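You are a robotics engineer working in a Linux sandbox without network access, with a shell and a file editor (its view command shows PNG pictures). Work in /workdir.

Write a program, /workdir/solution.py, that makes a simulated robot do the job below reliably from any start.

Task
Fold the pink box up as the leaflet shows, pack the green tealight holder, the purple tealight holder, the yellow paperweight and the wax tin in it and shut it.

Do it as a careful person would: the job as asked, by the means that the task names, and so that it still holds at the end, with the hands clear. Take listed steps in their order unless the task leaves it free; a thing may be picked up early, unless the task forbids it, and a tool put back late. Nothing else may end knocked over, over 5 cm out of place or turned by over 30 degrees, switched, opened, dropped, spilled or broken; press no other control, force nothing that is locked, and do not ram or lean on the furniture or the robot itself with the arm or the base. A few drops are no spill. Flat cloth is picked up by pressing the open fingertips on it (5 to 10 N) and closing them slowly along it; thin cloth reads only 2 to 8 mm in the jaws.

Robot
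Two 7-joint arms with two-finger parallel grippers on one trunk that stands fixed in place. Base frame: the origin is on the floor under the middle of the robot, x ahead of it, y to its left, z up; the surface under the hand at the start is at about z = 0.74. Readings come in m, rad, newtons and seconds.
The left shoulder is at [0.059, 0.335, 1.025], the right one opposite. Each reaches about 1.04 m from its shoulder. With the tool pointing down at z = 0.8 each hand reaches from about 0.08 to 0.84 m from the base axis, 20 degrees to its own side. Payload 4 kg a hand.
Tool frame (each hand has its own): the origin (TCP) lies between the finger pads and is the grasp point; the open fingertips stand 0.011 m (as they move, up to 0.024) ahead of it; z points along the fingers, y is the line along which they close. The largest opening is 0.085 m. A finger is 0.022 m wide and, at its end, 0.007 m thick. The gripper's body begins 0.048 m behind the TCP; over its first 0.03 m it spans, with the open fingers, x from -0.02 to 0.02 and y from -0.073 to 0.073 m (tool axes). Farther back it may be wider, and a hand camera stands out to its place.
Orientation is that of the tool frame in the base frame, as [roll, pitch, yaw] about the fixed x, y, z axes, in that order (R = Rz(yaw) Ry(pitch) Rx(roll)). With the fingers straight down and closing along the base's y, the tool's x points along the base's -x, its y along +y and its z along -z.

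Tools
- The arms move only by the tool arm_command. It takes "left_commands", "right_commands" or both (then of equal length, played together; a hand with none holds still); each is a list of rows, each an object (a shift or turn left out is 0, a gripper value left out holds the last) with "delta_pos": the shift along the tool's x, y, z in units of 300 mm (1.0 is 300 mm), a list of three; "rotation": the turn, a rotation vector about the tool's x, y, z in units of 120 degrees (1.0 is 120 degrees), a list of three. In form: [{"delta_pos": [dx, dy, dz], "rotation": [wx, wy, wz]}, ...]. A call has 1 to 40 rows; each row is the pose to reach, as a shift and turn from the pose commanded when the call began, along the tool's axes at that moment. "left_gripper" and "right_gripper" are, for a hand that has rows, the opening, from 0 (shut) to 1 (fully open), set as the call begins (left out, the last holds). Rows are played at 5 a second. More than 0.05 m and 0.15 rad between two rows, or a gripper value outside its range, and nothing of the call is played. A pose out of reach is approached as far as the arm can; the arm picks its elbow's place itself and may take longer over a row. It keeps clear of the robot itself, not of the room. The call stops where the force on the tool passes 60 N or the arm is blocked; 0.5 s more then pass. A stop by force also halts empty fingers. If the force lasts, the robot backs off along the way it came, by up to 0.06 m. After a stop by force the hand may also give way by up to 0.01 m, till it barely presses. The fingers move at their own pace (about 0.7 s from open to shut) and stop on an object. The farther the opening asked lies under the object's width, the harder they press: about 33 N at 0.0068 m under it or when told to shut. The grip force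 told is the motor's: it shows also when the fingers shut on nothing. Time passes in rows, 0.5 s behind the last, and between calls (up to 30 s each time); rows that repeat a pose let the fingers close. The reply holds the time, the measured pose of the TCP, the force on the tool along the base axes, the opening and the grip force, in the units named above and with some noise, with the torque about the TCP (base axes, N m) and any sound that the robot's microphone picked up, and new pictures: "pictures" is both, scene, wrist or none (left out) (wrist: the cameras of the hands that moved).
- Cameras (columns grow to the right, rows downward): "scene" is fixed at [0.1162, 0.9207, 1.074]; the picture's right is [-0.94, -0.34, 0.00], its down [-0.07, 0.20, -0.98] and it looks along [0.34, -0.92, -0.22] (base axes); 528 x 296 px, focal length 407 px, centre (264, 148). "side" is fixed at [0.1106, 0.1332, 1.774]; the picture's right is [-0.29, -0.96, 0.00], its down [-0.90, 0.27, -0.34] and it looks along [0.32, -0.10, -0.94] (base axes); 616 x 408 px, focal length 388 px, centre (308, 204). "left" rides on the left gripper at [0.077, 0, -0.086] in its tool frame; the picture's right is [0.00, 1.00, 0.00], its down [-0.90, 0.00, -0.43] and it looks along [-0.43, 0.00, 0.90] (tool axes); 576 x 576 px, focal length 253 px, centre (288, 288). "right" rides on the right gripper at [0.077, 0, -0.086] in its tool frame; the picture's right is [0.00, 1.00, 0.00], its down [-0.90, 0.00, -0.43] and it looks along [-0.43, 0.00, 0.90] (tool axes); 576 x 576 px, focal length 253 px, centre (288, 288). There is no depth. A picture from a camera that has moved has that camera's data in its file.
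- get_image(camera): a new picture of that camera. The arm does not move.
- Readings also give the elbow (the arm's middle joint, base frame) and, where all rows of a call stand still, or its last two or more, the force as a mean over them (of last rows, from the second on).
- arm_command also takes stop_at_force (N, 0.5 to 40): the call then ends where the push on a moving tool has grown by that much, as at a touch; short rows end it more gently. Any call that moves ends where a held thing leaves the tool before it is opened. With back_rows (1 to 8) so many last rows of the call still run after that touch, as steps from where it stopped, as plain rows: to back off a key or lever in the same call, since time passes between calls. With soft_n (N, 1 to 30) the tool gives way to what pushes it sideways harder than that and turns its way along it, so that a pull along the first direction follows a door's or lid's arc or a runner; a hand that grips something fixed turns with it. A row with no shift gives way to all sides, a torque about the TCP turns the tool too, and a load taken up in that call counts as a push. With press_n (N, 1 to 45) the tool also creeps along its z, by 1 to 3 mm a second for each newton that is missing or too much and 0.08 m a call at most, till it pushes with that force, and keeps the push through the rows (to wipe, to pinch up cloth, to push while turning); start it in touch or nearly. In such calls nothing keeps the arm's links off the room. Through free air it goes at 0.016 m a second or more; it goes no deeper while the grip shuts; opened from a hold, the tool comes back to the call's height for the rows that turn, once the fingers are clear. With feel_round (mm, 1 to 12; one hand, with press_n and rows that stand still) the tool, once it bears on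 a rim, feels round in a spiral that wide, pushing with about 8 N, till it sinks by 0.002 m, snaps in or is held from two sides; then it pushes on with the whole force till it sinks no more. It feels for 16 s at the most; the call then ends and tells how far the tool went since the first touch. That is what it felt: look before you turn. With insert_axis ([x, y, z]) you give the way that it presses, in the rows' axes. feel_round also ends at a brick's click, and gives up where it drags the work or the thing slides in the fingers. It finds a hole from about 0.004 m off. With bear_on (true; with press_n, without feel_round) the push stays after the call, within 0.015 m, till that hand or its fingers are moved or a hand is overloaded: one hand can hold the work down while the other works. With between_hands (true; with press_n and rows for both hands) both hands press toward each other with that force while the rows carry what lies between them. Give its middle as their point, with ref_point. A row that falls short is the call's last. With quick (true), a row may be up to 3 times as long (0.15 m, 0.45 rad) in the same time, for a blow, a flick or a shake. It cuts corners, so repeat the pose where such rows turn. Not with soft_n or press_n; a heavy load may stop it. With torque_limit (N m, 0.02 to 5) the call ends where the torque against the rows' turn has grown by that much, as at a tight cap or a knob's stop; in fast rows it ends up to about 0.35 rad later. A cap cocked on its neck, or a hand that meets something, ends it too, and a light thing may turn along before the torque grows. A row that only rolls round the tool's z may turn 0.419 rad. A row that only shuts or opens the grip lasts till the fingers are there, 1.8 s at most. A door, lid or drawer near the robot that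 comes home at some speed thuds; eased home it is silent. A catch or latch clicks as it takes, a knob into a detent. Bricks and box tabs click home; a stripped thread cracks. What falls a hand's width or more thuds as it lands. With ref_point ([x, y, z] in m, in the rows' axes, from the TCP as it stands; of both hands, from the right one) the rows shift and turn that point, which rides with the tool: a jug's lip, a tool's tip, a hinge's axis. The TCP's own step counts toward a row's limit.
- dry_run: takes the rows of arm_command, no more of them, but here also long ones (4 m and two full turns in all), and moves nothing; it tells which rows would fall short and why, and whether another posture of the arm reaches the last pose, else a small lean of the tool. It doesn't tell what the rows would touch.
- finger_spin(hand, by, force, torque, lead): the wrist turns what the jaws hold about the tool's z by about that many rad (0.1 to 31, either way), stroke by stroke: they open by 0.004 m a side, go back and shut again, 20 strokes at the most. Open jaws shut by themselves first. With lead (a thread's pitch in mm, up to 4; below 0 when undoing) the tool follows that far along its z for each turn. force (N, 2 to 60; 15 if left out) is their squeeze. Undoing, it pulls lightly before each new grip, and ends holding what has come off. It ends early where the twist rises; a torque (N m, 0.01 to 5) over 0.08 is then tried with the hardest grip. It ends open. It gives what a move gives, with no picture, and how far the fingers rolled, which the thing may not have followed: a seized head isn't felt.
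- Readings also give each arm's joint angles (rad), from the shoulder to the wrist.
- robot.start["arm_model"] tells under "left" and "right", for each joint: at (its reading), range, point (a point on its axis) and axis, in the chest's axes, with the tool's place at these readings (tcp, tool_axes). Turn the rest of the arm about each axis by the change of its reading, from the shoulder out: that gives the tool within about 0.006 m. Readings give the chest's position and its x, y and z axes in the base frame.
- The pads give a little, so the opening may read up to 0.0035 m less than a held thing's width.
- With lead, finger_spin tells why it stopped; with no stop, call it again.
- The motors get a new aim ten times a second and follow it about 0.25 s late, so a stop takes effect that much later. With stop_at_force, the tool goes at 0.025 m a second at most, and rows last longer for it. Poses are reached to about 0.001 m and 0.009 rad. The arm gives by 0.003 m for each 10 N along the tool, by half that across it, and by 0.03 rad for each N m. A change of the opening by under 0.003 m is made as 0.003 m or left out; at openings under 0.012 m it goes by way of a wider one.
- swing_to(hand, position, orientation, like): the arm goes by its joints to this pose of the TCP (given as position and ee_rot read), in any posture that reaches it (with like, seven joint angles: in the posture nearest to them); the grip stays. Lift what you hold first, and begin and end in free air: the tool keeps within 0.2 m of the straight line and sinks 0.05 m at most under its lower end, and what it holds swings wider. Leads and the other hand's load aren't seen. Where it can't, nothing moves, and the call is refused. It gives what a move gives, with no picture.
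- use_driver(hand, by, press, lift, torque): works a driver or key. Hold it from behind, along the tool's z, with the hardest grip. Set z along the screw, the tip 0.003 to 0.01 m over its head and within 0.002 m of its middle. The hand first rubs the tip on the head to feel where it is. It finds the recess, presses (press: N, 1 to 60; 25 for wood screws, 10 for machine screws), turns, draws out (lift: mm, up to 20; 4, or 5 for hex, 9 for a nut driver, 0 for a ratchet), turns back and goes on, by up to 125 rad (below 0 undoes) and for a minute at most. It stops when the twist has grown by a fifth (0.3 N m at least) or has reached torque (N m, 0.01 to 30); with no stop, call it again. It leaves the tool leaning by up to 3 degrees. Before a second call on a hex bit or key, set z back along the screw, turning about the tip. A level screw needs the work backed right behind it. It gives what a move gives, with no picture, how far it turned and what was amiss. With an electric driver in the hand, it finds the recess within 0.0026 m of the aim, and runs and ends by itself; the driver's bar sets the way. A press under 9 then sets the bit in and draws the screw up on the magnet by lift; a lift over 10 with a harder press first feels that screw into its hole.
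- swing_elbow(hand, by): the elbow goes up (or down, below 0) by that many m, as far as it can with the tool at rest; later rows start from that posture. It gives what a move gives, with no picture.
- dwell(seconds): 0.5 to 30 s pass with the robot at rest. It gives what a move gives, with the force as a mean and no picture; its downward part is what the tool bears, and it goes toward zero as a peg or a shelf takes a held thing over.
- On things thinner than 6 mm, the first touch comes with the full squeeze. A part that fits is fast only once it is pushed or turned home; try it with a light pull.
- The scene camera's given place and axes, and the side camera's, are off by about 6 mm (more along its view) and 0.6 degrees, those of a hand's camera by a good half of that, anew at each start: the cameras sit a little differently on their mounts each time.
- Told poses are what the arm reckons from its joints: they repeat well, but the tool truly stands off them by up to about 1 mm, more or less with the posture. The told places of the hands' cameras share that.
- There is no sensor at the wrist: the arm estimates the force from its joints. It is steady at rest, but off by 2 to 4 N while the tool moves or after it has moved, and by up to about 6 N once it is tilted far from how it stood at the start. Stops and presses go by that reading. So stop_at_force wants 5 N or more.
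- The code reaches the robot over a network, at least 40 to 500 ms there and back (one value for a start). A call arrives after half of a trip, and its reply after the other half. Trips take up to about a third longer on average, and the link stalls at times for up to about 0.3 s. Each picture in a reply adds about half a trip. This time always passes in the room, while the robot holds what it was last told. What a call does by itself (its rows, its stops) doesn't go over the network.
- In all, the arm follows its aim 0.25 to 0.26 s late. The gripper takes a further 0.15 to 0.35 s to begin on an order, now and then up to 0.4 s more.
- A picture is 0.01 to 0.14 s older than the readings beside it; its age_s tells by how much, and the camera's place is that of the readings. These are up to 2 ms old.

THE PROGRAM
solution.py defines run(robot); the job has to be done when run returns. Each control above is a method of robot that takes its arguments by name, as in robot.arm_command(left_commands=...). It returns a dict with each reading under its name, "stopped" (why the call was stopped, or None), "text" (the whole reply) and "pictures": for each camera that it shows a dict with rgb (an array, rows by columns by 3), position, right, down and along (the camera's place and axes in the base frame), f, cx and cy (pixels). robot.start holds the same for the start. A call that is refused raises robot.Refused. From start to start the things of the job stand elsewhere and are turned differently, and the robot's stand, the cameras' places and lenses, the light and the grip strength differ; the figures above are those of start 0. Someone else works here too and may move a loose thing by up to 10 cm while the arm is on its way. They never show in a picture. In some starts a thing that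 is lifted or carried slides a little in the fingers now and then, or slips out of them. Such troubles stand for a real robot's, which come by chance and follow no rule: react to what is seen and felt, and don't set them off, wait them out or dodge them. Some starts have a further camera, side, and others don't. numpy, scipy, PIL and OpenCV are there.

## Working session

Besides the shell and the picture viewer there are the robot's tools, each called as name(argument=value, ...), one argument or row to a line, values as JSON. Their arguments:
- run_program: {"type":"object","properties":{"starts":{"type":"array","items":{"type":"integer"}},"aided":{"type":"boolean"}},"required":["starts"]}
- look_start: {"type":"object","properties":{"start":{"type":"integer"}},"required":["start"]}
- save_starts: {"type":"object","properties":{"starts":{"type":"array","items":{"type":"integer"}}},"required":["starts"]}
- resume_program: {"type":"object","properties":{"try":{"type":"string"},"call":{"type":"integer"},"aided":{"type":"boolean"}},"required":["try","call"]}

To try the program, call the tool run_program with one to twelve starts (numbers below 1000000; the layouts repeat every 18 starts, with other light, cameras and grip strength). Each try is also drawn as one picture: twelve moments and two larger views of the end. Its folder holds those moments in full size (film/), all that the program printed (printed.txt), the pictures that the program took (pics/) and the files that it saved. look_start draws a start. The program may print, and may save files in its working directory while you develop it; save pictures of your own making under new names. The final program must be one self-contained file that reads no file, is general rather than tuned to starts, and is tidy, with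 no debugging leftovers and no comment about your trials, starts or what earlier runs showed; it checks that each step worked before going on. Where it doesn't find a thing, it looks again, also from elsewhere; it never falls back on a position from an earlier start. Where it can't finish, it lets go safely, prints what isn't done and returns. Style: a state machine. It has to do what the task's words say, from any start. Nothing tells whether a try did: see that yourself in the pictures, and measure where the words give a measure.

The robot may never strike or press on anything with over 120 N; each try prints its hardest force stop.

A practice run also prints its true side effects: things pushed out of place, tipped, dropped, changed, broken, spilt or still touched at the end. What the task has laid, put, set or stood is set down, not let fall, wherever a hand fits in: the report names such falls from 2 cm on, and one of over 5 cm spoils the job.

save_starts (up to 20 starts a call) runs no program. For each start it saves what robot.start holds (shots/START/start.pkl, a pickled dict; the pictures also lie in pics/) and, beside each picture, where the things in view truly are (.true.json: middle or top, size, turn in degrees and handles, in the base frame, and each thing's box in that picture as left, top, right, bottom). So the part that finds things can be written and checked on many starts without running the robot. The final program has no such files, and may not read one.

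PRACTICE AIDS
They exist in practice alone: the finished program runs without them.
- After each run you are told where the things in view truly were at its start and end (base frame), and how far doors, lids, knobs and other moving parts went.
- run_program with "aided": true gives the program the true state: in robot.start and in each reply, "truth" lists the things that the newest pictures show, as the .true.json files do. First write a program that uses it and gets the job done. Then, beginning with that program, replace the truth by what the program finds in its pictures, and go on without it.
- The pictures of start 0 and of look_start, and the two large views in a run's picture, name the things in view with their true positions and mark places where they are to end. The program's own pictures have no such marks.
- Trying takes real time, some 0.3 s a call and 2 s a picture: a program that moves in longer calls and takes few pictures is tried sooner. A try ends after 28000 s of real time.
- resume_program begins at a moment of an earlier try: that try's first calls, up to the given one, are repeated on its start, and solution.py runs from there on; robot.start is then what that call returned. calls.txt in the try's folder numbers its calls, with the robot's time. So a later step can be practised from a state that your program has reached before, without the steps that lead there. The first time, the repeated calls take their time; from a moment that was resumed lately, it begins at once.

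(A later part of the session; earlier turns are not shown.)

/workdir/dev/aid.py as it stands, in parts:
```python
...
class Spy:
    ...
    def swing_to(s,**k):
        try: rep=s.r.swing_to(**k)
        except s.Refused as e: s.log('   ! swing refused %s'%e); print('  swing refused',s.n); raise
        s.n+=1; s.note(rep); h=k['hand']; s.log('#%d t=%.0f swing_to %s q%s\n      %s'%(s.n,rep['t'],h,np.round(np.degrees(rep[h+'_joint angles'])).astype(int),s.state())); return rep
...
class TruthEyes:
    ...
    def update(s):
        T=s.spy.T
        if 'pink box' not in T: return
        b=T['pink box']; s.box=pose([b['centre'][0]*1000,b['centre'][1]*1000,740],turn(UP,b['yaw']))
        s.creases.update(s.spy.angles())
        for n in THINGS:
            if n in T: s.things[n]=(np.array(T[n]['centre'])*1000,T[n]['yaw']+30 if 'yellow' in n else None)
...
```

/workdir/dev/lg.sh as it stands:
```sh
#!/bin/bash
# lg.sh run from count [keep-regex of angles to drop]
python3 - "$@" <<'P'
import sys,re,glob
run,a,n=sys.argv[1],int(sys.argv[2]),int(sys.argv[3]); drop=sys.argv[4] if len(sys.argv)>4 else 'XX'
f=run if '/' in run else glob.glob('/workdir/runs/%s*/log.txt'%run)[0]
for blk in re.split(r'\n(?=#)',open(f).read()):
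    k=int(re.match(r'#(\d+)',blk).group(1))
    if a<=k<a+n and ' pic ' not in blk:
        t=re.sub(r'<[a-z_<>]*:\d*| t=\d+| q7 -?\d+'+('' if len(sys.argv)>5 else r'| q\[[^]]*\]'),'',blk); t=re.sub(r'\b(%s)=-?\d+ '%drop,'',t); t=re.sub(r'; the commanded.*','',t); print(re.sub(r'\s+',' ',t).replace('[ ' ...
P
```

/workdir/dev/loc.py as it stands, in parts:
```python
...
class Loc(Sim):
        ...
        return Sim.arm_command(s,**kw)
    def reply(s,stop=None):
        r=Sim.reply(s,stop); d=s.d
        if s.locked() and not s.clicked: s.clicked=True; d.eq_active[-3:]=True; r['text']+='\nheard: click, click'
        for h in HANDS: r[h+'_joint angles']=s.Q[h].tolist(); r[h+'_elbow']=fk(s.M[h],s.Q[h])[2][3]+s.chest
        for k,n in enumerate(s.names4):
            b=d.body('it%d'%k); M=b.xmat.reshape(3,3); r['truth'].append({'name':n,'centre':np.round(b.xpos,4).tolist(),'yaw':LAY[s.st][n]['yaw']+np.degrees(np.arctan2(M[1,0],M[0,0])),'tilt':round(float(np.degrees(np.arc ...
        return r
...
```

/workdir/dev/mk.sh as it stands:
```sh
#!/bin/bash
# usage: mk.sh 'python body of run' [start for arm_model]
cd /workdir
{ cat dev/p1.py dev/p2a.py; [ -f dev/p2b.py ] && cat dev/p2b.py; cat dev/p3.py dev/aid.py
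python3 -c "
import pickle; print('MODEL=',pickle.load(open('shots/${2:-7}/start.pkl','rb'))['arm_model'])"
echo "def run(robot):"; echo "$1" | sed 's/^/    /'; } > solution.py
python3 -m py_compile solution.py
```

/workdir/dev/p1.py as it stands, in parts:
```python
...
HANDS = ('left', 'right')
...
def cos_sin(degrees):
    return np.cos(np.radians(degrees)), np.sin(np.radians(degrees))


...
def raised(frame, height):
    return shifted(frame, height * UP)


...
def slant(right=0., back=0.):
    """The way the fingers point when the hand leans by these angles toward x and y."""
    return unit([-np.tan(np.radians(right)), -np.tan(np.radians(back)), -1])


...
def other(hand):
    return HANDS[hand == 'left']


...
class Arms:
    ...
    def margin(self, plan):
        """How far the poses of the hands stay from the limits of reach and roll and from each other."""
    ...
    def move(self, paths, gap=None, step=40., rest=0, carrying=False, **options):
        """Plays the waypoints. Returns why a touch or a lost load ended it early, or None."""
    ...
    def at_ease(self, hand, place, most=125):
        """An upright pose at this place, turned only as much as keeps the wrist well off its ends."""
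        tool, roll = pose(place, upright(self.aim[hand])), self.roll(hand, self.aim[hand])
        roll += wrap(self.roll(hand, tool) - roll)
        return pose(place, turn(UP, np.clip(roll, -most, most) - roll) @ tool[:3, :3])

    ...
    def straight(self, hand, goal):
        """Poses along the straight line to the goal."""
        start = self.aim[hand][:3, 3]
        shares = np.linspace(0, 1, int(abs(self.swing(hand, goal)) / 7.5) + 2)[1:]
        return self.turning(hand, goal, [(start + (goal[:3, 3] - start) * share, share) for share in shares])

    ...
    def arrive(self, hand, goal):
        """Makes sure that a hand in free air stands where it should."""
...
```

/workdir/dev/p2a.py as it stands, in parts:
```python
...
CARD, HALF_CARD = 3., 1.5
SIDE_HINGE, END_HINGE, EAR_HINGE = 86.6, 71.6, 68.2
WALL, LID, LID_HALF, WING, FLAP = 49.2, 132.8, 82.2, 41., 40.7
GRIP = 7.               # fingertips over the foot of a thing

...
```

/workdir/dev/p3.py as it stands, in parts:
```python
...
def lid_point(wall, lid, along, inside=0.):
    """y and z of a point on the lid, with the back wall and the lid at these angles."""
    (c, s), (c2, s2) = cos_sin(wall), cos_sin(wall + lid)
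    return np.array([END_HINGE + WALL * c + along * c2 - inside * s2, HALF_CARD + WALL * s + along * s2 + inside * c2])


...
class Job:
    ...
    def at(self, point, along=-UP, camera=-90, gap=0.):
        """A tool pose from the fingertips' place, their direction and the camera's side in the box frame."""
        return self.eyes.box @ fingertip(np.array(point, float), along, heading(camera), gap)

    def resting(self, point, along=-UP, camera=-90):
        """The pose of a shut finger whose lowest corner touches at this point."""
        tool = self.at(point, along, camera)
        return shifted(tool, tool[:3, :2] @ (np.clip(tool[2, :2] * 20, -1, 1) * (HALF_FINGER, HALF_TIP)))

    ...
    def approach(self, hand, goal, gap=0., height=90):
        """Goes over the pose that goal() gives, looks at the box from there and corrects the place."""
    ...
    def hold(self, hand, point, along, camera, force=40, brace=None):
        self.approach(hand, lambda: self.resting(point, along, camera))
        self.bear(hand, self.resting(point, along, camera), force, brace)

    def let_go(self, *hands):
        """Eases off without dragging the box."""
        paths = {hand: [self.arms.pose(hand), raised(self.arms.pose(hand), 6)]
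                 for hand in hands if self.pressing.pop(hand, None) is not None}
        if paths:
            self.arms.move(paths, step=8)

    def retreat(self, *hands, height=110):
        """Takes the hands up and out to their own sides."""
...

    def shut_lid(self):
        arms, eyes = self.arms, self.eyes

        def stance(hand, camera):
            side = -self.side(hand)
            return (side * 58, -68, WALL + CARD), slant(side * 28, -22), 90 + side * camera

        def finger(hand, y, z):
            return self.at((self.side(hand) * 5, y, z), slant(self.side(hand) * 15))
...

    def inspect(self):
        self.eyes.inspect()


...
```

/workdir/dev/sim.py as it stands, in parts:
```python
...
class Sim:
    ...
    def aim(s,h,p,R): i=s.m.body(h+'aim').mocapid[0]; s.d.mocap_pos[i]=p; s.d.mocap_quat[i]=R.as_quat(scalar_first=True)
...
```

```bash
cd /workdir; python3 - <<'E'
s=open('dev/p3.py').read()
a=s.index("    def shut_lid(self):"); b=s.index("    def inspect(self):")
s=s[:a]+'''    def lid_hand(self, hand, camera, place, tilt=0.):
        """The open hand along the lid, with its rear fingertip at this y and z and the front one lower by the tilt."""
        middle = place - STRADDLE / 2 * np.array(cos_sin(tilt))
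        return self.at((self.side(hand) * 12, *middle), slant(0, -tilt), camera, STRADDLE)

    def fence(self, hand, x=0, y=83.5, z=40):
        """The open fingers side by side behind the back wall."""
        return self.at((self.side(hand) * x, y, z), slant(0, 14), 90, 70)

    def shut_lid(self):
        """One hand draws the lid over, holds it with the rear finger and tucks the flap in with the front one."""
        arms, eyes = self.arms, self.eyes

        def stance(hand, camera):
            side = -self.side(hand)
            return (side * 80, -68, WALL + CARD), slant(side * 14), 90 + side * camera

        def on_lid(lid, inset):
            return lid_point(90, lid, LID - inset, -HALF_CARD)

        def plan(hand, holder_camera, camera):
            return {hand: [self.lid_hand(hand, camera, on_lid(lid, 16)) for lid in (-50, 0, 32)],
                    other(hand): [self.resting(*stance(hand, holder_camera))]}

        def later(hand, holder_camera, camera):
            return {hand: [self.lid_hand(hand, camera, on_lid(75, 60))], other(hand): [self.fence(other(hand))]}

        hand, holder_camera, camera = max(product(HANDS, (-90, -120, -60, -150, -180), (0, 180)),
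                                          key=lambda c: min(arms.margin(plan(*c)), arms.margin(later(*c))))
        helper = other(hand)

        def follow(places, tilt=0., **options):
            arms.move({hand: [self.lid_hand(hand, camera, place, tilt) for place in places]}, **options)

        def behind(angle, off=0.):
            return lid_point(angle, 0, LID, -HALF_CARD) + (off, -14)

        def tucking(slope):
            y = lid_point(90, 90 - slope, LID)[0] + STRADDLE
            return np.array([y, WALL + CARD + (END_HINGE - y) * np.tan(np.radians(slope))])

        self.hold(helper, *stance(hand, holder_camera), 22)
        start = eyes.creases['back wall'] + eyes.creases['lid'] * .73
        self.approach(hand, lambda: self.lid_hand(hand, camera, behind(start, 14)), STRADDLE, behind(start)[1] + 80)
        follow([behind(start, 14)])
        follow([behind(angle) for angle in np.arange(start - 2, 90, 2.5)] + [on_lid(lid, 16) for lid in (8, 16, 24, 32)],
               step=12)
        self.go_behind(helper)
        follow([on_lid(lid, 16) for lid in np.linspace(37, 66.5, 7)])
        follow([on_lid(66.5, 44)], step=7)
        follow([tucking(23.5)], 4, step=4, rest=1)
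        follow([tucking(slope) for slope in range(22, 7, -2)], 4, rest=1)
        follow([(STRADDLE - 69, WALL + CARD - 4)], -5, step=3, rest=2)
        eyes.creases.update({'back wall': 90, 'lid': 90, 'flap': 90})
        arms.move({hand: raised(arms.aim[hand], 20)}, step=5)
        arms.move({hand: raised(arms.aim[hand], 50), helper: self.fence(helper, y=105)})
        self.retreat(*HANDS)

    def go_behind(self, hand):
        """Takes the holding hand round the box and stands its open fingers behind the back wall."""
        arms = self.arms
        self.let_go(hand)
        arms.move({hand: raised(arms.aim[hand], 15)})
        arms.move({hand: arms.straight(hand, arms.at_ease(hand, self.fence(hand, 200, -20, 90)[:3, 3]))}, gap=70)
        arms.move({hand: arms.straight(hand, self.fence(hand, 210, 50, 90))
                   + [self.fence(hand, 170, 140, 85), self.fence(hand, 0, 140, 70), self.fence(hand, y=105)]})
        arms.arrive(hand, self.fence(hand, y=105))
        arms.move({hand: self.fence(hand)}, step=8)

'''+s[b:]
open('dev/p3.py','w').write(s)
s=open('dev/p2a.py').read()
s=s.replace("GRIP = 7. ","STRADDLE = 62.          # opening of the hand that shuts the lid\nGRIP = 7. ")
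open('dev/p2a.py','w').write(s)
s=open('dev/loc.py').read()
s=s.replace("    def reply(s,stop=None):","    def swing_to(s,**k): raise RuntimeError('no swing locally')\n    def reply(s,stop=None):")
open('dev/loc.py','w').write(s)
E
bash dev/mk.sh 'job=dev_run(robot,15,16,MODEL,tries=1); robot.dwell(seconds=20); job.eyes.inspect(); print(job.arms.robot.state())'; python3 dev/loc.py 15 16 7; bash dev/lg.sh dev/loc7.log 1 40 'Ls|Rs|LF|RF|fw|top|in'
```

```text
=== start 7
15 #26 t=47  
16 #28 t=47 Ls=90 Rs=90 LF=90 RF=90 LB=90 RB=90 fw=89 top=89 in=90 bw=88 lid=93 flap=86 Lw=91 Rw=91 [0.3877, 0.0429, 0.7415] -100.4 0 
[('gre', [33.0, 28.0, 14.0], 0), ('pur', [32.0, -28.0, 14.0], 0), ('yel', [-36.0, -23.0, 12.0], 0), ('wax', [-35.0, 32.0, 12.0], 0)]
11 s
#3 travel:319 | r35 [68.7 -70. 90.7] F[0 0 0] g0.4 LB=87 RB=87 bw=34 flap=57 Lw=91 Rw=91 [0.391, 0.0443, 0.7415] -103.0 0
#5 approach:478 | r1 [68.7 -70. 90.7] F[0 0 0] g0.4 LB=87 RB=87 bw=34 flap=57 Lw=91 Rw=91 [0.391, 0.0443, 0.7415] -103.0 0
#6 bear:484 | r1 [68.7 -70. 61. ] F[0 0 0] g0.4 LB=87 RB=87 bw=34 flap=57 Lw=91 Rw=91 [0.391, 0.0443, 0.7415] -103.0 0
#7 bear:488 | r6 [68.8 -69.9 54.3] F[0 0 21] g0.4 LB=87 RB=87 bw=34 flap=57 Lw=91 Rw=91 [0.391, 0.0443, 0.7415] -103.0 0
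#8 travel:319 | l36 [-12. 206.4 167.7] F[0 0 0] g61.2 LB=87 RB=87 bw=34 flap=57 Lw=91 Rw=91 [0.3909, 0.0443, 0.7415] -103.0 0
#10 approach:478 | l1 [-12. 206.4 167.7] F[0 0 0] g61.2 LB=87 RB=87 bw=34 flap=57 Lw=91 Rw=91 [0.3909, 0.0443, 0.7415] -103.0 0
#11 follow:903 | l2 [-12. 206.4 87.7] F[0 0 0] g61.2 LB=87 RB=87 bw=34 flap=57 Lw=91 Rw=91 [0.3909, 0.0443, 0.7415] -103.0 0
#12 follow:903 | l32 [-12. -19.4 151.1] F[0 1 1] g61.4 LB=90 RB=90 bw=91 lid=31 flap=56 Lw=91 Rw=91 [0.3908, 0.0444, 0.7415] -102.9 0
#13 let_go:502 | r3 [68.9 -70.1 60. ] F[0 0 -1] g0.4 LB=90 RB=90 bw=91 lid=31 flap=49 Lw=91 Rw=91 [0.3907, 0.0444, 0.7415] -102.9 0
#14 go_behind:933 | r1 [69. -70.2 74.4] F[0 0 -2] g0.4 LB=90 RB=90 bw=91 lid=29 flap=34 Lw=91 Rw=91 [0.3885, 0.0447, 0.7415] -103.4 0
#15 go_behind:934 | r4 [200. -16. 89.3] F[0 0 0] g69.4 LB=90 RB=90 bw=90 lid=29 flap=57 Lw=91 Rw=91 [0.3845, 0.0437, 0.7415] -100.1 0
#16 go_behind:935 | r18 [-0. 105. 39.8] F[0 0 0] g69.4 LB=90 RB=90 bw=90 lid=29 flap=57 Lw=91 Rw=91 [0.3845, 0.0437, 0.7415] -100.1 0
#17 go_behind:938 | r3 [0. 83.5 39.8] F[0 0 0] g69.4 LB=90 RB=90 bw=90 lid=29 flap=57 Lw=91 Rw=91 [0.3845, 0.0437, 0.7415] -100.1 0
#18 follow:903 | l7 [-11.5 -65.8 99.3] F[1 0 2] g61.3 LB=90 RB=90 bw=90 lid=65 flap=57 Lw=91 Rw=91 [0.3845, 0.0437, 0.7415] -100.1 0
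#19 follow:903 | l4 [-12.1 -41.1 88.6] F[0 -2 2] g61.4 LB=89 RB=89 bw=85 lid=70 flap=68 Lw=91 Rw=91 [0.385, 0.0436, 0.7415] -100.1 0
#20 follow:903 | l7 [-13. -22.5 77.5] F[-2 -6 3] g61.8 LB=89 RB=89 bw=85 lid=72 flap=110 Lw=90 Rw=90 [0.3877, 0.0429, 0.7415] -100.6 0
#21 follow:903 | l9 [-12.7 -28.6 62.6] F[-1 0 4] g63.7 LB=90 RB=90 bw=90 lid=75 flap=110 Lw=91 Rw=91 [0.3879, 0.0429, 0.7415] -100.4 0
#22 follow:903 | l6 [-12.3 -38.4 52.7] F[0 -1 4] g61.3 LB=90 RB=90 bw=88 lid=93 flap=86 Lw=91 Rw=91 [0.3878, 0.0429, 0.7415] -100.4 0
#23 shut_lid:925 | l4 [-12. -37.9 70.7] F[0 0 0] g61.2 LB=90 RB=90 bw=88 lid=93 flap=86 Lw=91 Rw=91 [0.3877, 0.0429, 0.7415] -100.4 0
#24 shut_lid:926 | l2 [-12. -37.9 120.7] F[0 0 0] g61.2 | r2 [0. 105. 39.8] F[0 0 0] g69.4 LB=90 RB=90 bw=88 lid=93 flap=86 Lw=91 Rw=91 [0.3877, 0.0429, 0.7415] -100.4 0
#25 lift:261 | l2 [-12. -37.9 120.7] F[0 0 0] g61.2 | r2 [0. 105. 110.] F[0 0 0] g69.4 LB=90 RB=90 bw=88 lid=93 flap=86 Lw=91 Rw=91 [0.3877, 0.0429, 0.7415] -100.4 0
#26 retreat:515 | l6 [-250.1 -27.9 131.2] F[0 0 0] g61.2 | r6 [237. 84.6 133.4] F[0 0 0] g69.4 LB=90 RB=90 bw=88 lid=93 flap=86 Lw=91 Rw=91 [0.3877, 0.0429, 0.7415] -100.4 0
```

```bash
cd /workdir && ls dev runs && wc -l dev/*.py
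```

```text
dev:
_all.py
a.png
aid.py
b.png
comp.py
e1.py
e2.py
e3.py
e4.py
e5.py
e6.py
film7.pkl
fit0.py
fit1.py
lay.py
lg.sh
lib0.py
loc.py
loc7.log
m.py
mk.sh
p1.py
p2a.py
p3.py
p4.py
rect.py
side0.png
side1.png
sim.py
steps.py
t1.py
t2.py
t3.py
t4.py
t5.py
t6.py
th.py

runs:
002_start17
003_start17
004_start17
005_start17
006_start17
007_start17
008_start17
009_start17
010_start7
011_start7
012_start7
013_start7
014_start7
015_start7
016_start7
017_start7
018_start7
019_start7
020_start3
020_start7
021_start7
022_start7
023_start7
024_start7
025_start7
026_start7
027_start7
028_start7
029_start7
030_start7
031_start7
032_start7
033_start7
034_start7
035_start7
036_start7
037_start7
038_start7
039_start7
040_start7
041_start7
042_start7
  1044 dev/_all.py
    85 dev/aid.py
    25 dev/comp.py
    19 dev/e1.py
    22 dev/e2.py
    29 dev/e3.py
    11 dev/e4.py
    10 dev/e5.py
    13 dev/e6.py
    64 dev/fit0.py
    24 dev/fit1.py
    13 dev/lay.py
   120 dev/lib0.py
    68 dev/loc.py
    15 dev/m.py
   330 dev/p1.py
    50 dev/p2a.py
   579 dev/p3.py
    16 dev/p4.py
    17 dev/rect.py
   136 dev/sim.py
   144 dev/steps.py
    19 dev/t1.py
     2 dev/t2.py
     9 dev/t3.py
     7 dev/t4.py
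    16 dev/t5.py
    19 dev/t6.py
     8 dev/th.py
  2914 total
```

```bash
cd /workdir && cat dev/p1.py dev/p2a.py
```

```text
"""Fold the pink box, pack four things in it and shut it.

Lengths are in millimetres, angles in degrees and forces in newtons. The box frame has its
origin on the table under the middle of the box's floor, x to the right and y toward the lid.
"""
import re
from collections import namedtuple
from itertools import product

import cv2
import numpy as np
from scipy.ndimage import map_coordinates
from scipy.optimize import least_squares
from scipy.spatial.transform import Rotation

HANDS = ('left', 'right')
UP = np.array([0., 0., 1.])
WIDEST = 85.3           # opening of the fingers
HALF_FINGER = 11.       # half the width of a finger
HALF_TIP = 4.2          # half the thickness of two shut fingertips
NEAREST, REACH = 275., 712.     # from a shoulder to its wrist, with a margin
JOINT_GIVE = np.array([.9, 1.4, 1., .8, .5, 1.5, .5]) * 1e-6    # rad per N mm
ELBOW_UP = [0., .4, 0., 1.9, 0., .9, 0.]
TOOL_GIVE = .22         # mm per N
HAND_BALLS = np.array([[0, 0, 8, 15], [0, 16, -25, 20], [0, -16, -25, 20], [0, 41, -62, 24], [0, -41, -62, 24],
                       [0, 0, -95, 42], [77, 0, -100, 30], [0, 0, -150, 48], [0, 0, -200, 48],
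                       [0, 0, -250, 50], [0, 0, -300, 60]])     # middles and radii, in the tool's frame


class Trouble(Exception):
    """A step did not work."""


# ---------------------------------------------------------------- geometry

def cos_sin(degrees):
    return np.cos(np.radians(degrees)), np.sin(np.radians(degrees))


def heading(degrees):
    return np.array([*cos_sin(degrees), 0.])


def bearing(vector):
    return np.degrees(np.arctan2(vector[1], vector[0]))


def wrap(degrees):
    return (degrees + 180) % 360 - 180


def unit(vector):
    return np.asarray(vector, float) / np.linalg.norm(vector)


def turn(axis, degrees):
    return Rotation.from_rotvec(unit(axis) * np.radians(degrees)).as_matrix()


def pose(position, axes):
    result = np.eye(4)
    result[:3, :3], result[:3, 3] = axes, position
    return result


def tool_axes(along, camera_side):
    z = unit(along)
    x = unit(camera_side - z * (camera_side @ z))
    return np.column_stack([x, np.cross(z, x), z])


def moved(frame, points):
    return np.asarray(points, float) @ frame[:3, :3].T + frame[:3, 3]


def shifted(frame, offset):
    return pose(frame[:3, 3] + offset, frame[:3, :3])


def raised(frame, height):
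    return shifted(frame, height * UP)


def turn_between(a, b):
    return Rotation.from_matrix(a[:3, :3].T @ b[:3, :3]).as_rotvec()


def blend(a, b, share):
    axes = a[:3, :3] @ Rotation.from_rotvec(turn_between(a, b) * share).as_matrix()
    return pose(a[:3, 3] * (1 - share) + b[:3, 3] * share, axes)


def tilt_to(along):
    """The smallest turn that takes straight down to this direction."""
    axis = np.cross(-UP, along)
    if np.linalg.norm(axis) < 1e-9:
        return np.eye(3)
    return turn(axis, np.degrees(np.arctan2(np.linalg.norm(axis), -along[2])))


def upright(tool):
    """A hand's axes with its lean taken out."""
    return tilt_to(tool[:3, 2]).T @ tool[:3, :3]


def tip_ahead(gap):
    """How far the fingertips stand ahead of the TCP at this opening."""
    return np.sqrt(57.5 ** 2 - (37 - (WIDEST - gap) / 2) ** 2) - 33


def fingertip(point, along, camera_side, gap=0.):
    """The tool pose that has the middle of the fingertips at this point."""
    axes = tool_axes(along, camera_side)
    return pose(point - axes[:, 2] * tip_ahead(gap), axes)


def slant(right=0., back=0.):
    """The way the fingers point when the hand leans by these angles toward x and y."""
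    return unit([-np.tan(np.radians(right)), -np.tan(np.radians(back)), -1])


def clearance(tool, points, radii=0.):
    """The room between a hand and these balls."""
    distances = np.linalg.norm(moved(tool, HAND_BALLS[:, :3])[:, None] - points, axis=2)
    return np.min(distances - HAND_BALLS[:, 3:] - radii)


def other(hand):
    return HANDS[hand == 'left']


# ---------------------------------------------------------------- arms

class Arms:
    """Moves the two hands and keeps track of what they were told."""

    def __init__(self, robot):
        self.robot = robot
        self.now = dict(robot.start)
        self.model = robot.start['arm_model']
        self.chest = pose(np.array(self.now['chest position']) * 1000, np.array(self.now['chest axes']).T)
        self.aim = {hand: self.pose(hand) for hand in HANDS}
        self.clicks = 0

    def pose(self, hand):
        axes = Rotation.from_euler('xyz', self.now[hand + '_ee_rot']).as_matrix()
        return pose(np.array(self.now[hand + '_position']) * 1000, axes)

    def gap(self, hand):
        return self.now[hand + '_opening'] * 1000

    def tip(self, hand):
        return moved(self.pose(hand), [0, 0, tip_ahead(self.gap(hand))])

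    def shoulder(self, hand):
        return moved(self.chest, np.array(self.model[hand]['point'][1]) * 1000)

    def wrist(self, hand, tool):
        model = self.model[hand]
        return tool[:3, 3] - tool[:3, 2] * 1000 * np.linalg.norm(np.subtract(model['tcp'], model['point'][5]))

    def spare_reach(self, hand, tool):
        span = np.linalg.norm(self.wrist(hand, tool) - self.shoulder(hand))
        return min(REACH - span, span - NEAREST)

    def roll(self, hand, tool):
        """How far the hand's camera is turned from pointing away from the shoulder. The wrist ends near 175."""
        return wrap(bearing(upright(tool)[:, 0]) - bearing(self.wrist(hand, tool) - self.shoulder(hand)))

    def margin(self, plan):
        """How far the poses of the hands stay from the limits of reach and roll and from each other."""
        margins = [25]
        for hand, tools in plan.items():
            margins += [min(self.spare_reach(hand, tool) + 20, 175 - abs(self.roll(hand, tool))) for tool in tools]
        for left, right in product(plan.get('left', []), plan.get('right', [])):
            margins.append(clearance(left, moved(right, HAND_BALLS[:, :3]), HAND_BALLS[:, 3]))
        return min(margins)

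    def choose(self, plan, *options):
        """The first combination of the options whose plan has the best margin."""
        return max(product(*options), key=lambda choice: self.margin(plan(*choice)))

    def compliance(self, hand):
        """How far the fingertips give to a force, in the present posture."""
        model, chain, tip = self.model[hand], self.chest, self.tip(hand)
        changes = np.degrees(np.subtract(self.now[hand + '_joint angles'], model['at']))
        result = TOOL_GIVE * np.eye(3)
        for point, axis, change, give in zip(np.array(model['point']) * 1000, model['axis'], changes, JOINT_GIVE):
            lever = np.cross(chain[:3, :3] @ axis, tip - moved(chain, point))
            result += give * np.outer(lever, lever)
            spin = turn(axis, change)
            chain = chain @ pose(point - spin @ point, spin)
        return result

    def pushing(self, hand, tool, force):
        """The pose to command so that the hand, stopped at this one, pushes with this force."""
        return shifted(tool, self.compliance(hand) @ force)

    def push(self, hand):
        """The force that the hand exerts, from how far it lags behind its aim."""
        return np.linalg.solve(self.compliance(hand), self.aim[hand][:3, 3] - self.pose(hand)[:3, 3])

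    def take(self, reply):
        self.now.update(reply)
        self.clicks += sum(line.count('click') for line in reply['text'].splitlines() if line.startswith('heard'))

    def rows(self, paths, step):
        """Equally long lists of poses through the waypoints, within the limits of a row."""
        count = max(len(path) for path in paths.values())
        paths = {hand: [self.aim[hand]] + path + path[-1:] * (count - len(path)) for hand, path in paths.items()}
        rows = {hand: [] for hand in paths}
        for i in range(count):
            parts = max(max(np.linalg.norm(path[i + 1][:3, 3] - path[i][:3, 3]) / step,
                            np.linalg.norm(turn_between(path[i], path[i + 1])) / .14) for path in paths.values())
            parts = max(1, int(np.ceil(parts - 1e-6)))
            for hand, path in paths.items():
                rows[hand] += [blend(path[i], path[i + 1], (k + 1) / parts) for k in range(parts)]
        return rows

    def move(self, paths, gap=None, step=40., rest=0, carrying=False, **options):
        """Plays the waypoints. Returns why a touch or a lost load ended it early, or None."""
        paths = {hand: path if isinstance(path, list) else [path] for hand, path in paths.items()}
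        paths = {hand: path + path[-1:] * rest for hand, path in paths.items()}
        restarts = 0
        while all(paths.values()):
            rows, call = self.rows(paths, step), dict(options)
            for hand in rows:
                call[hand + '_commands'] = [
                    {'delta_pos': ((row[:3, 3] - self.aim[hand][:3, 3]) @ self.aim[hand][:3, :3] / 300).tolist(),
                     'rotation': (np.degrees(turn_between(self.aim[hand], row)) / 120).tolist()}
                    for row in rows[hand][:40]]
                if gap is not None:
                    call[hand + '_gripper'] = float(np.clip(gap / WIDEST, 0, 1))
            before = {hand: np.linalg.norm(self.now[hand + '_force']) for hand in HANDS}
            reply = self.robot.arm_command(**call)
            self.take(reply)
            gap, done, why = None, 40, reply['stopped']
            for hand in rows:
                short = hand + ' hand out of reach' in reply['text']
                self.aim[hand] = self.pose(hand) if short else rows[hand][:40][-1]
            if why:
                for hand in HANDS:
                    if hand in rows or np.linalg.norm(self.now[hand + '_force']) < before[hand] / 2:
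                        self.aim[hand] = self.pose(hand)
                lost = 'left the tool' in why
                if (lost and carrying) or (not lost and 'stop_at_force' in options):
                    return why
                restarts += 1
                if not lost or restarts > 4:
                    raise Trouble('a move was stopped: ' + why)
                row = re.search(r'in row (\d+)', reply['text'])
                done = min(int(row.group(1)), len(rows[next(iter(rows))])) - 1 if row else 0
            paths = {hand: rows[hand][done:] for hand in rows}
        return None

    def grip(self, hand, gap):
        self.move({hand: self.aim[hand]}, gap=gap, rest=3)

    def lift(self, *hands, to):
        """Takes the fingertips straight up to this height, unless they are higher."""
        self.move({hand: raised(self.aim[hand], max(to - self.tip(hand)[2], 0)) for hand in hands})

    def at_ease(self, hand, place, most=125):
        """An upright pose at this place, turned only as much as keeps the wrist well off its ends."""
        tool, roll = pose(place, upright(self.aim[hand])), self.roll(hand, self.aim[hand])
        roll += wrap(self.roll(hand, tool) - roll)
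        return pose(place, turn(UP, np.clip(roll, -most, most) - roll) @ tool[:3, :3])

    def twisted(self, hand):
        joints = np.degrees(self.now[hand + '_joint angles'])
        return joints[5] < 5 or abs(joints[4]) > 70 or abs(joints[2]) > 70

    def unwind(self, hand, goal):
        """Goes to a pose in free air by the joints, into the posture with the elbow up. Tells if it could."""
        try:
            self.take(self.robot.swing_to(hand=hand, position=(goal[:3, 3] / 1000).tolist(), like=ELBOW_UP,
                                          orientation=Rotation.from_matrix(goal[:3, :3]).as_euler('xyz').tolist()))
        except self.robot.Refused:
            return False
        self.aim[hand] = self.pose(hand)
        return True

    def swing(self, hand, goal):
        """The turn about the vertical that leads to this attitude the way the wrist allows."""
        change = bearing(upright(goal)[:, 0]) - bearing(upright(self.aim[hand])[:, 0])
        wanted = self.roll(hand, goal) - self.roll(hand, self.aim[hand])
        return wanted + wrap(change - wanted)

    def turning(self, hand, goal, places):
        """Poses at these places, each given with the share of the turn to the goal's attitude made by then."""
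        swing, start = self.swing(hand, goal), self.aim[hand][:3, 2]
        return [pose(place, tilt_to(unit(start + (goal[:3, 2] - start) * share)) @ turn(UP, swing * share)
                     @ upright(self.aim[hand])) for place, share in places]

    def straight(self, hand, goal):
        """Poses along the straight line to the goal."""
        start = self.aim[hand][:3, 3]
        shares = np.linspace(0, 1, int(abs(self.swing(hand, goal)) / 7.5) + 2)[1:]
        return self.turning(hand, goal, [(start + (goal[:3, 3] - start) * share, share) for share in shares])

    def travel(self, hand, goal, height, gap=None):
        """Goes up to this height, round the other hand and down to a pose in free air."""
        if self.tip(hand)[2] < height - 5:
            self.lift(hand, to=height)
        above = raised(goal, max(height + tip_ahead(0) - goal[2, 3], 0))
        centre, own = moved(self.pose(other(hand)), [0, 0, -60])[:2], 90 if hand == 'left' else -90
        a, b = (np.array([np.linalg.norm(tool[:2, 3] - centre), wrap(bearing(tool[:2, 3] - centre) - own), tool[2, 3]])
                for tool in (self.aim[hand], above))
        swing, legs, places = abs(self.swing(hand, goal)), [(a, b, 0, 1)], []
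        if swing > 30 and b[0] < 240:
            aside = a if a[0] > 230 else np.array([240, np.clip(a[1], -25, 25), max(a[2], b[2])])
            legs = [(a, aside, 0, 0), (aside, aside, 0, 1), (aside, b, 1, 1)]
        for p, q, first, last in legs:
            length = np.linalg.norm((q - p) * [1, np.radians(max(p[0], q[0])), 1])
            count = int(max(length / 36, swing * (last - first) / 7.5)) + 1
            for share in np.arange(1, count + 1) / count:
                radius, angle, z = p + (q - p) * share
                places.append(([*(centre + radius * heading(own + angle)[:2]), z], first + (last - first) * share))
        self.move({hand: self.turning(hand, goal, places) + [goal]}, gap=gap)
        self.arrive(hand, goal)

    def arrive(self, hand, goal):
        """Makes sure that a hand in free air stands where it should."""
        for _ in range(3):
            now = self.pose(hand)
            if np.linalg.norm(now[:3, 3] - goal[:3, 3]) < 2 and np.linalg.norm(turn_between(now, goal)) < .025:
                return
            self.aim[hand] = now
            self.move({hand: goal}, rest=2)
        raise Trouble('the %s hand does not get where it should' % hand)


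# ---------------------------------------------------------------- the box and the things

CARD, HALF_CARD = 3., 1.5
SIDE_HINGE, END_HINGE, EAR_HINGE = 86.6, 71.6, 68.2
WALL, LID, LID_HALF, WING, FLAP = 49.2, 132.8, 82.2, 41., 40.7
STRADDLE = 62.          # opening of the hand that shuts the lid
GRIP = 7.               # fingertips over the foot of a thing

Thing = namedtuple('Thing', 'width height slot')
THINGS = {
    'green tealight holder': Thing(52, 22, (33, 28)),
    'purple tealight holder': Thing(52, 22, (33, -26)),
    'yellow paperweight': Thing(48, 18, (-35, -23)),
    'wax tin': Thing(46, 18, (-35, 31)),
}

# name: parent, outline in the flat blank, a point on the crease, the crease's direction
PANELS = {
    'floor': (None, [(86.6, -71.6), (86.6, 71.6), (-86.6, 71.6), (-86.6, -71.6)], (0, 0), (1, 0)),
    'front wall': ('floor', [(87.5, -120.7), (87.5, -71.6), (-87.5, -71.6), (-87.5, -120.7)], (0, -71.6), (-1, 0)),
    'wall top': ('front wall', [(83.6, -127.6), (83.6, -120.7), (-83.6, -120.7), (-83.6, -127.6)],
                 (0, -120.7), (-1, 0)),
    'inner wall': ('wall top', [(80.6, -174), (83.5, -127.6), (-83.5, -127.6), (-80.6, -174)], (0, -127.6), (-1, 0)),
    'back wall': ('floor', [(86.6, 71.6), (86.6, 120.8), (-86.6, 120.8), (-86.6, 71.6)], (0, 71.6), (1, 0)),
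    'lid': ('back wall', [(82.2, 120.8), (82.2, 253.6), (-82.2, 253.6), (-82.2, 120.8)], (0, 120.8), (1, 0)),
    'flap': ('lid', [(76.8, 253.6), (65.4, 293.9), (-65.4, 293.9), (-76.8, 253.6)], (0, 253.6), (1, 0)),
    'right tab': ('inner wall', [(62, -177), (64, -174), (33, -174), (35, -177)], (0, -174), (-1, 0)),
    'right side': ('floor', [(135.3, -68.2), (135.3, 68.2), (86.6, 68.2), (86.6, -68.2)], (86.6, 0), (0, -1)),
    'right front ear': ('right side', [(123.6, -127.9), (133.6, -107.5), (133.6, -68.2), (88.5, -68.2),
                                       (88.5, -127.9)], (0, -68.2), (-1, 0)),
    'right back ear': ('right side', [(133.6, 68.2), (133.6, 104), (123.6, 124.8), (88.5, 124.8), (88.5, 68.2)],
                       (0, 68.2), (1, 0)),
    'right wing': ('lid', [(82.2, 127), (90, 129), (100, 135.5), (111, 149), (122.8, 174), (122.8, 231.5),
                           (82.2, 246.9)], (82.2, 0), (0, -1)),
}
PANELS.update({
    name.replace('right', 'left'): (parent.replace('right', 'left'), [(-x, y) for x, y in outline[::-1]],
                                    (-point[0], point[1]), (axis[0], -axis[1]))
    for name, (parent, outline, point, axis) in PANELS.items() if name.startswith('right')})


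def panel_frames(creases):
    """For each panel, what takes its points from the flat blank to the folded box."""
    frames = {None: np.eye(4)}
    for name, (parent, _, point, axis) in PANELS.items():
        spin, point = turn([*axis, 0], creases[name]), np.array([*point, HALF_CARD])
        frames[name] = frames[parent] @ pose(point - spin @ point, spin)
    return frames
```

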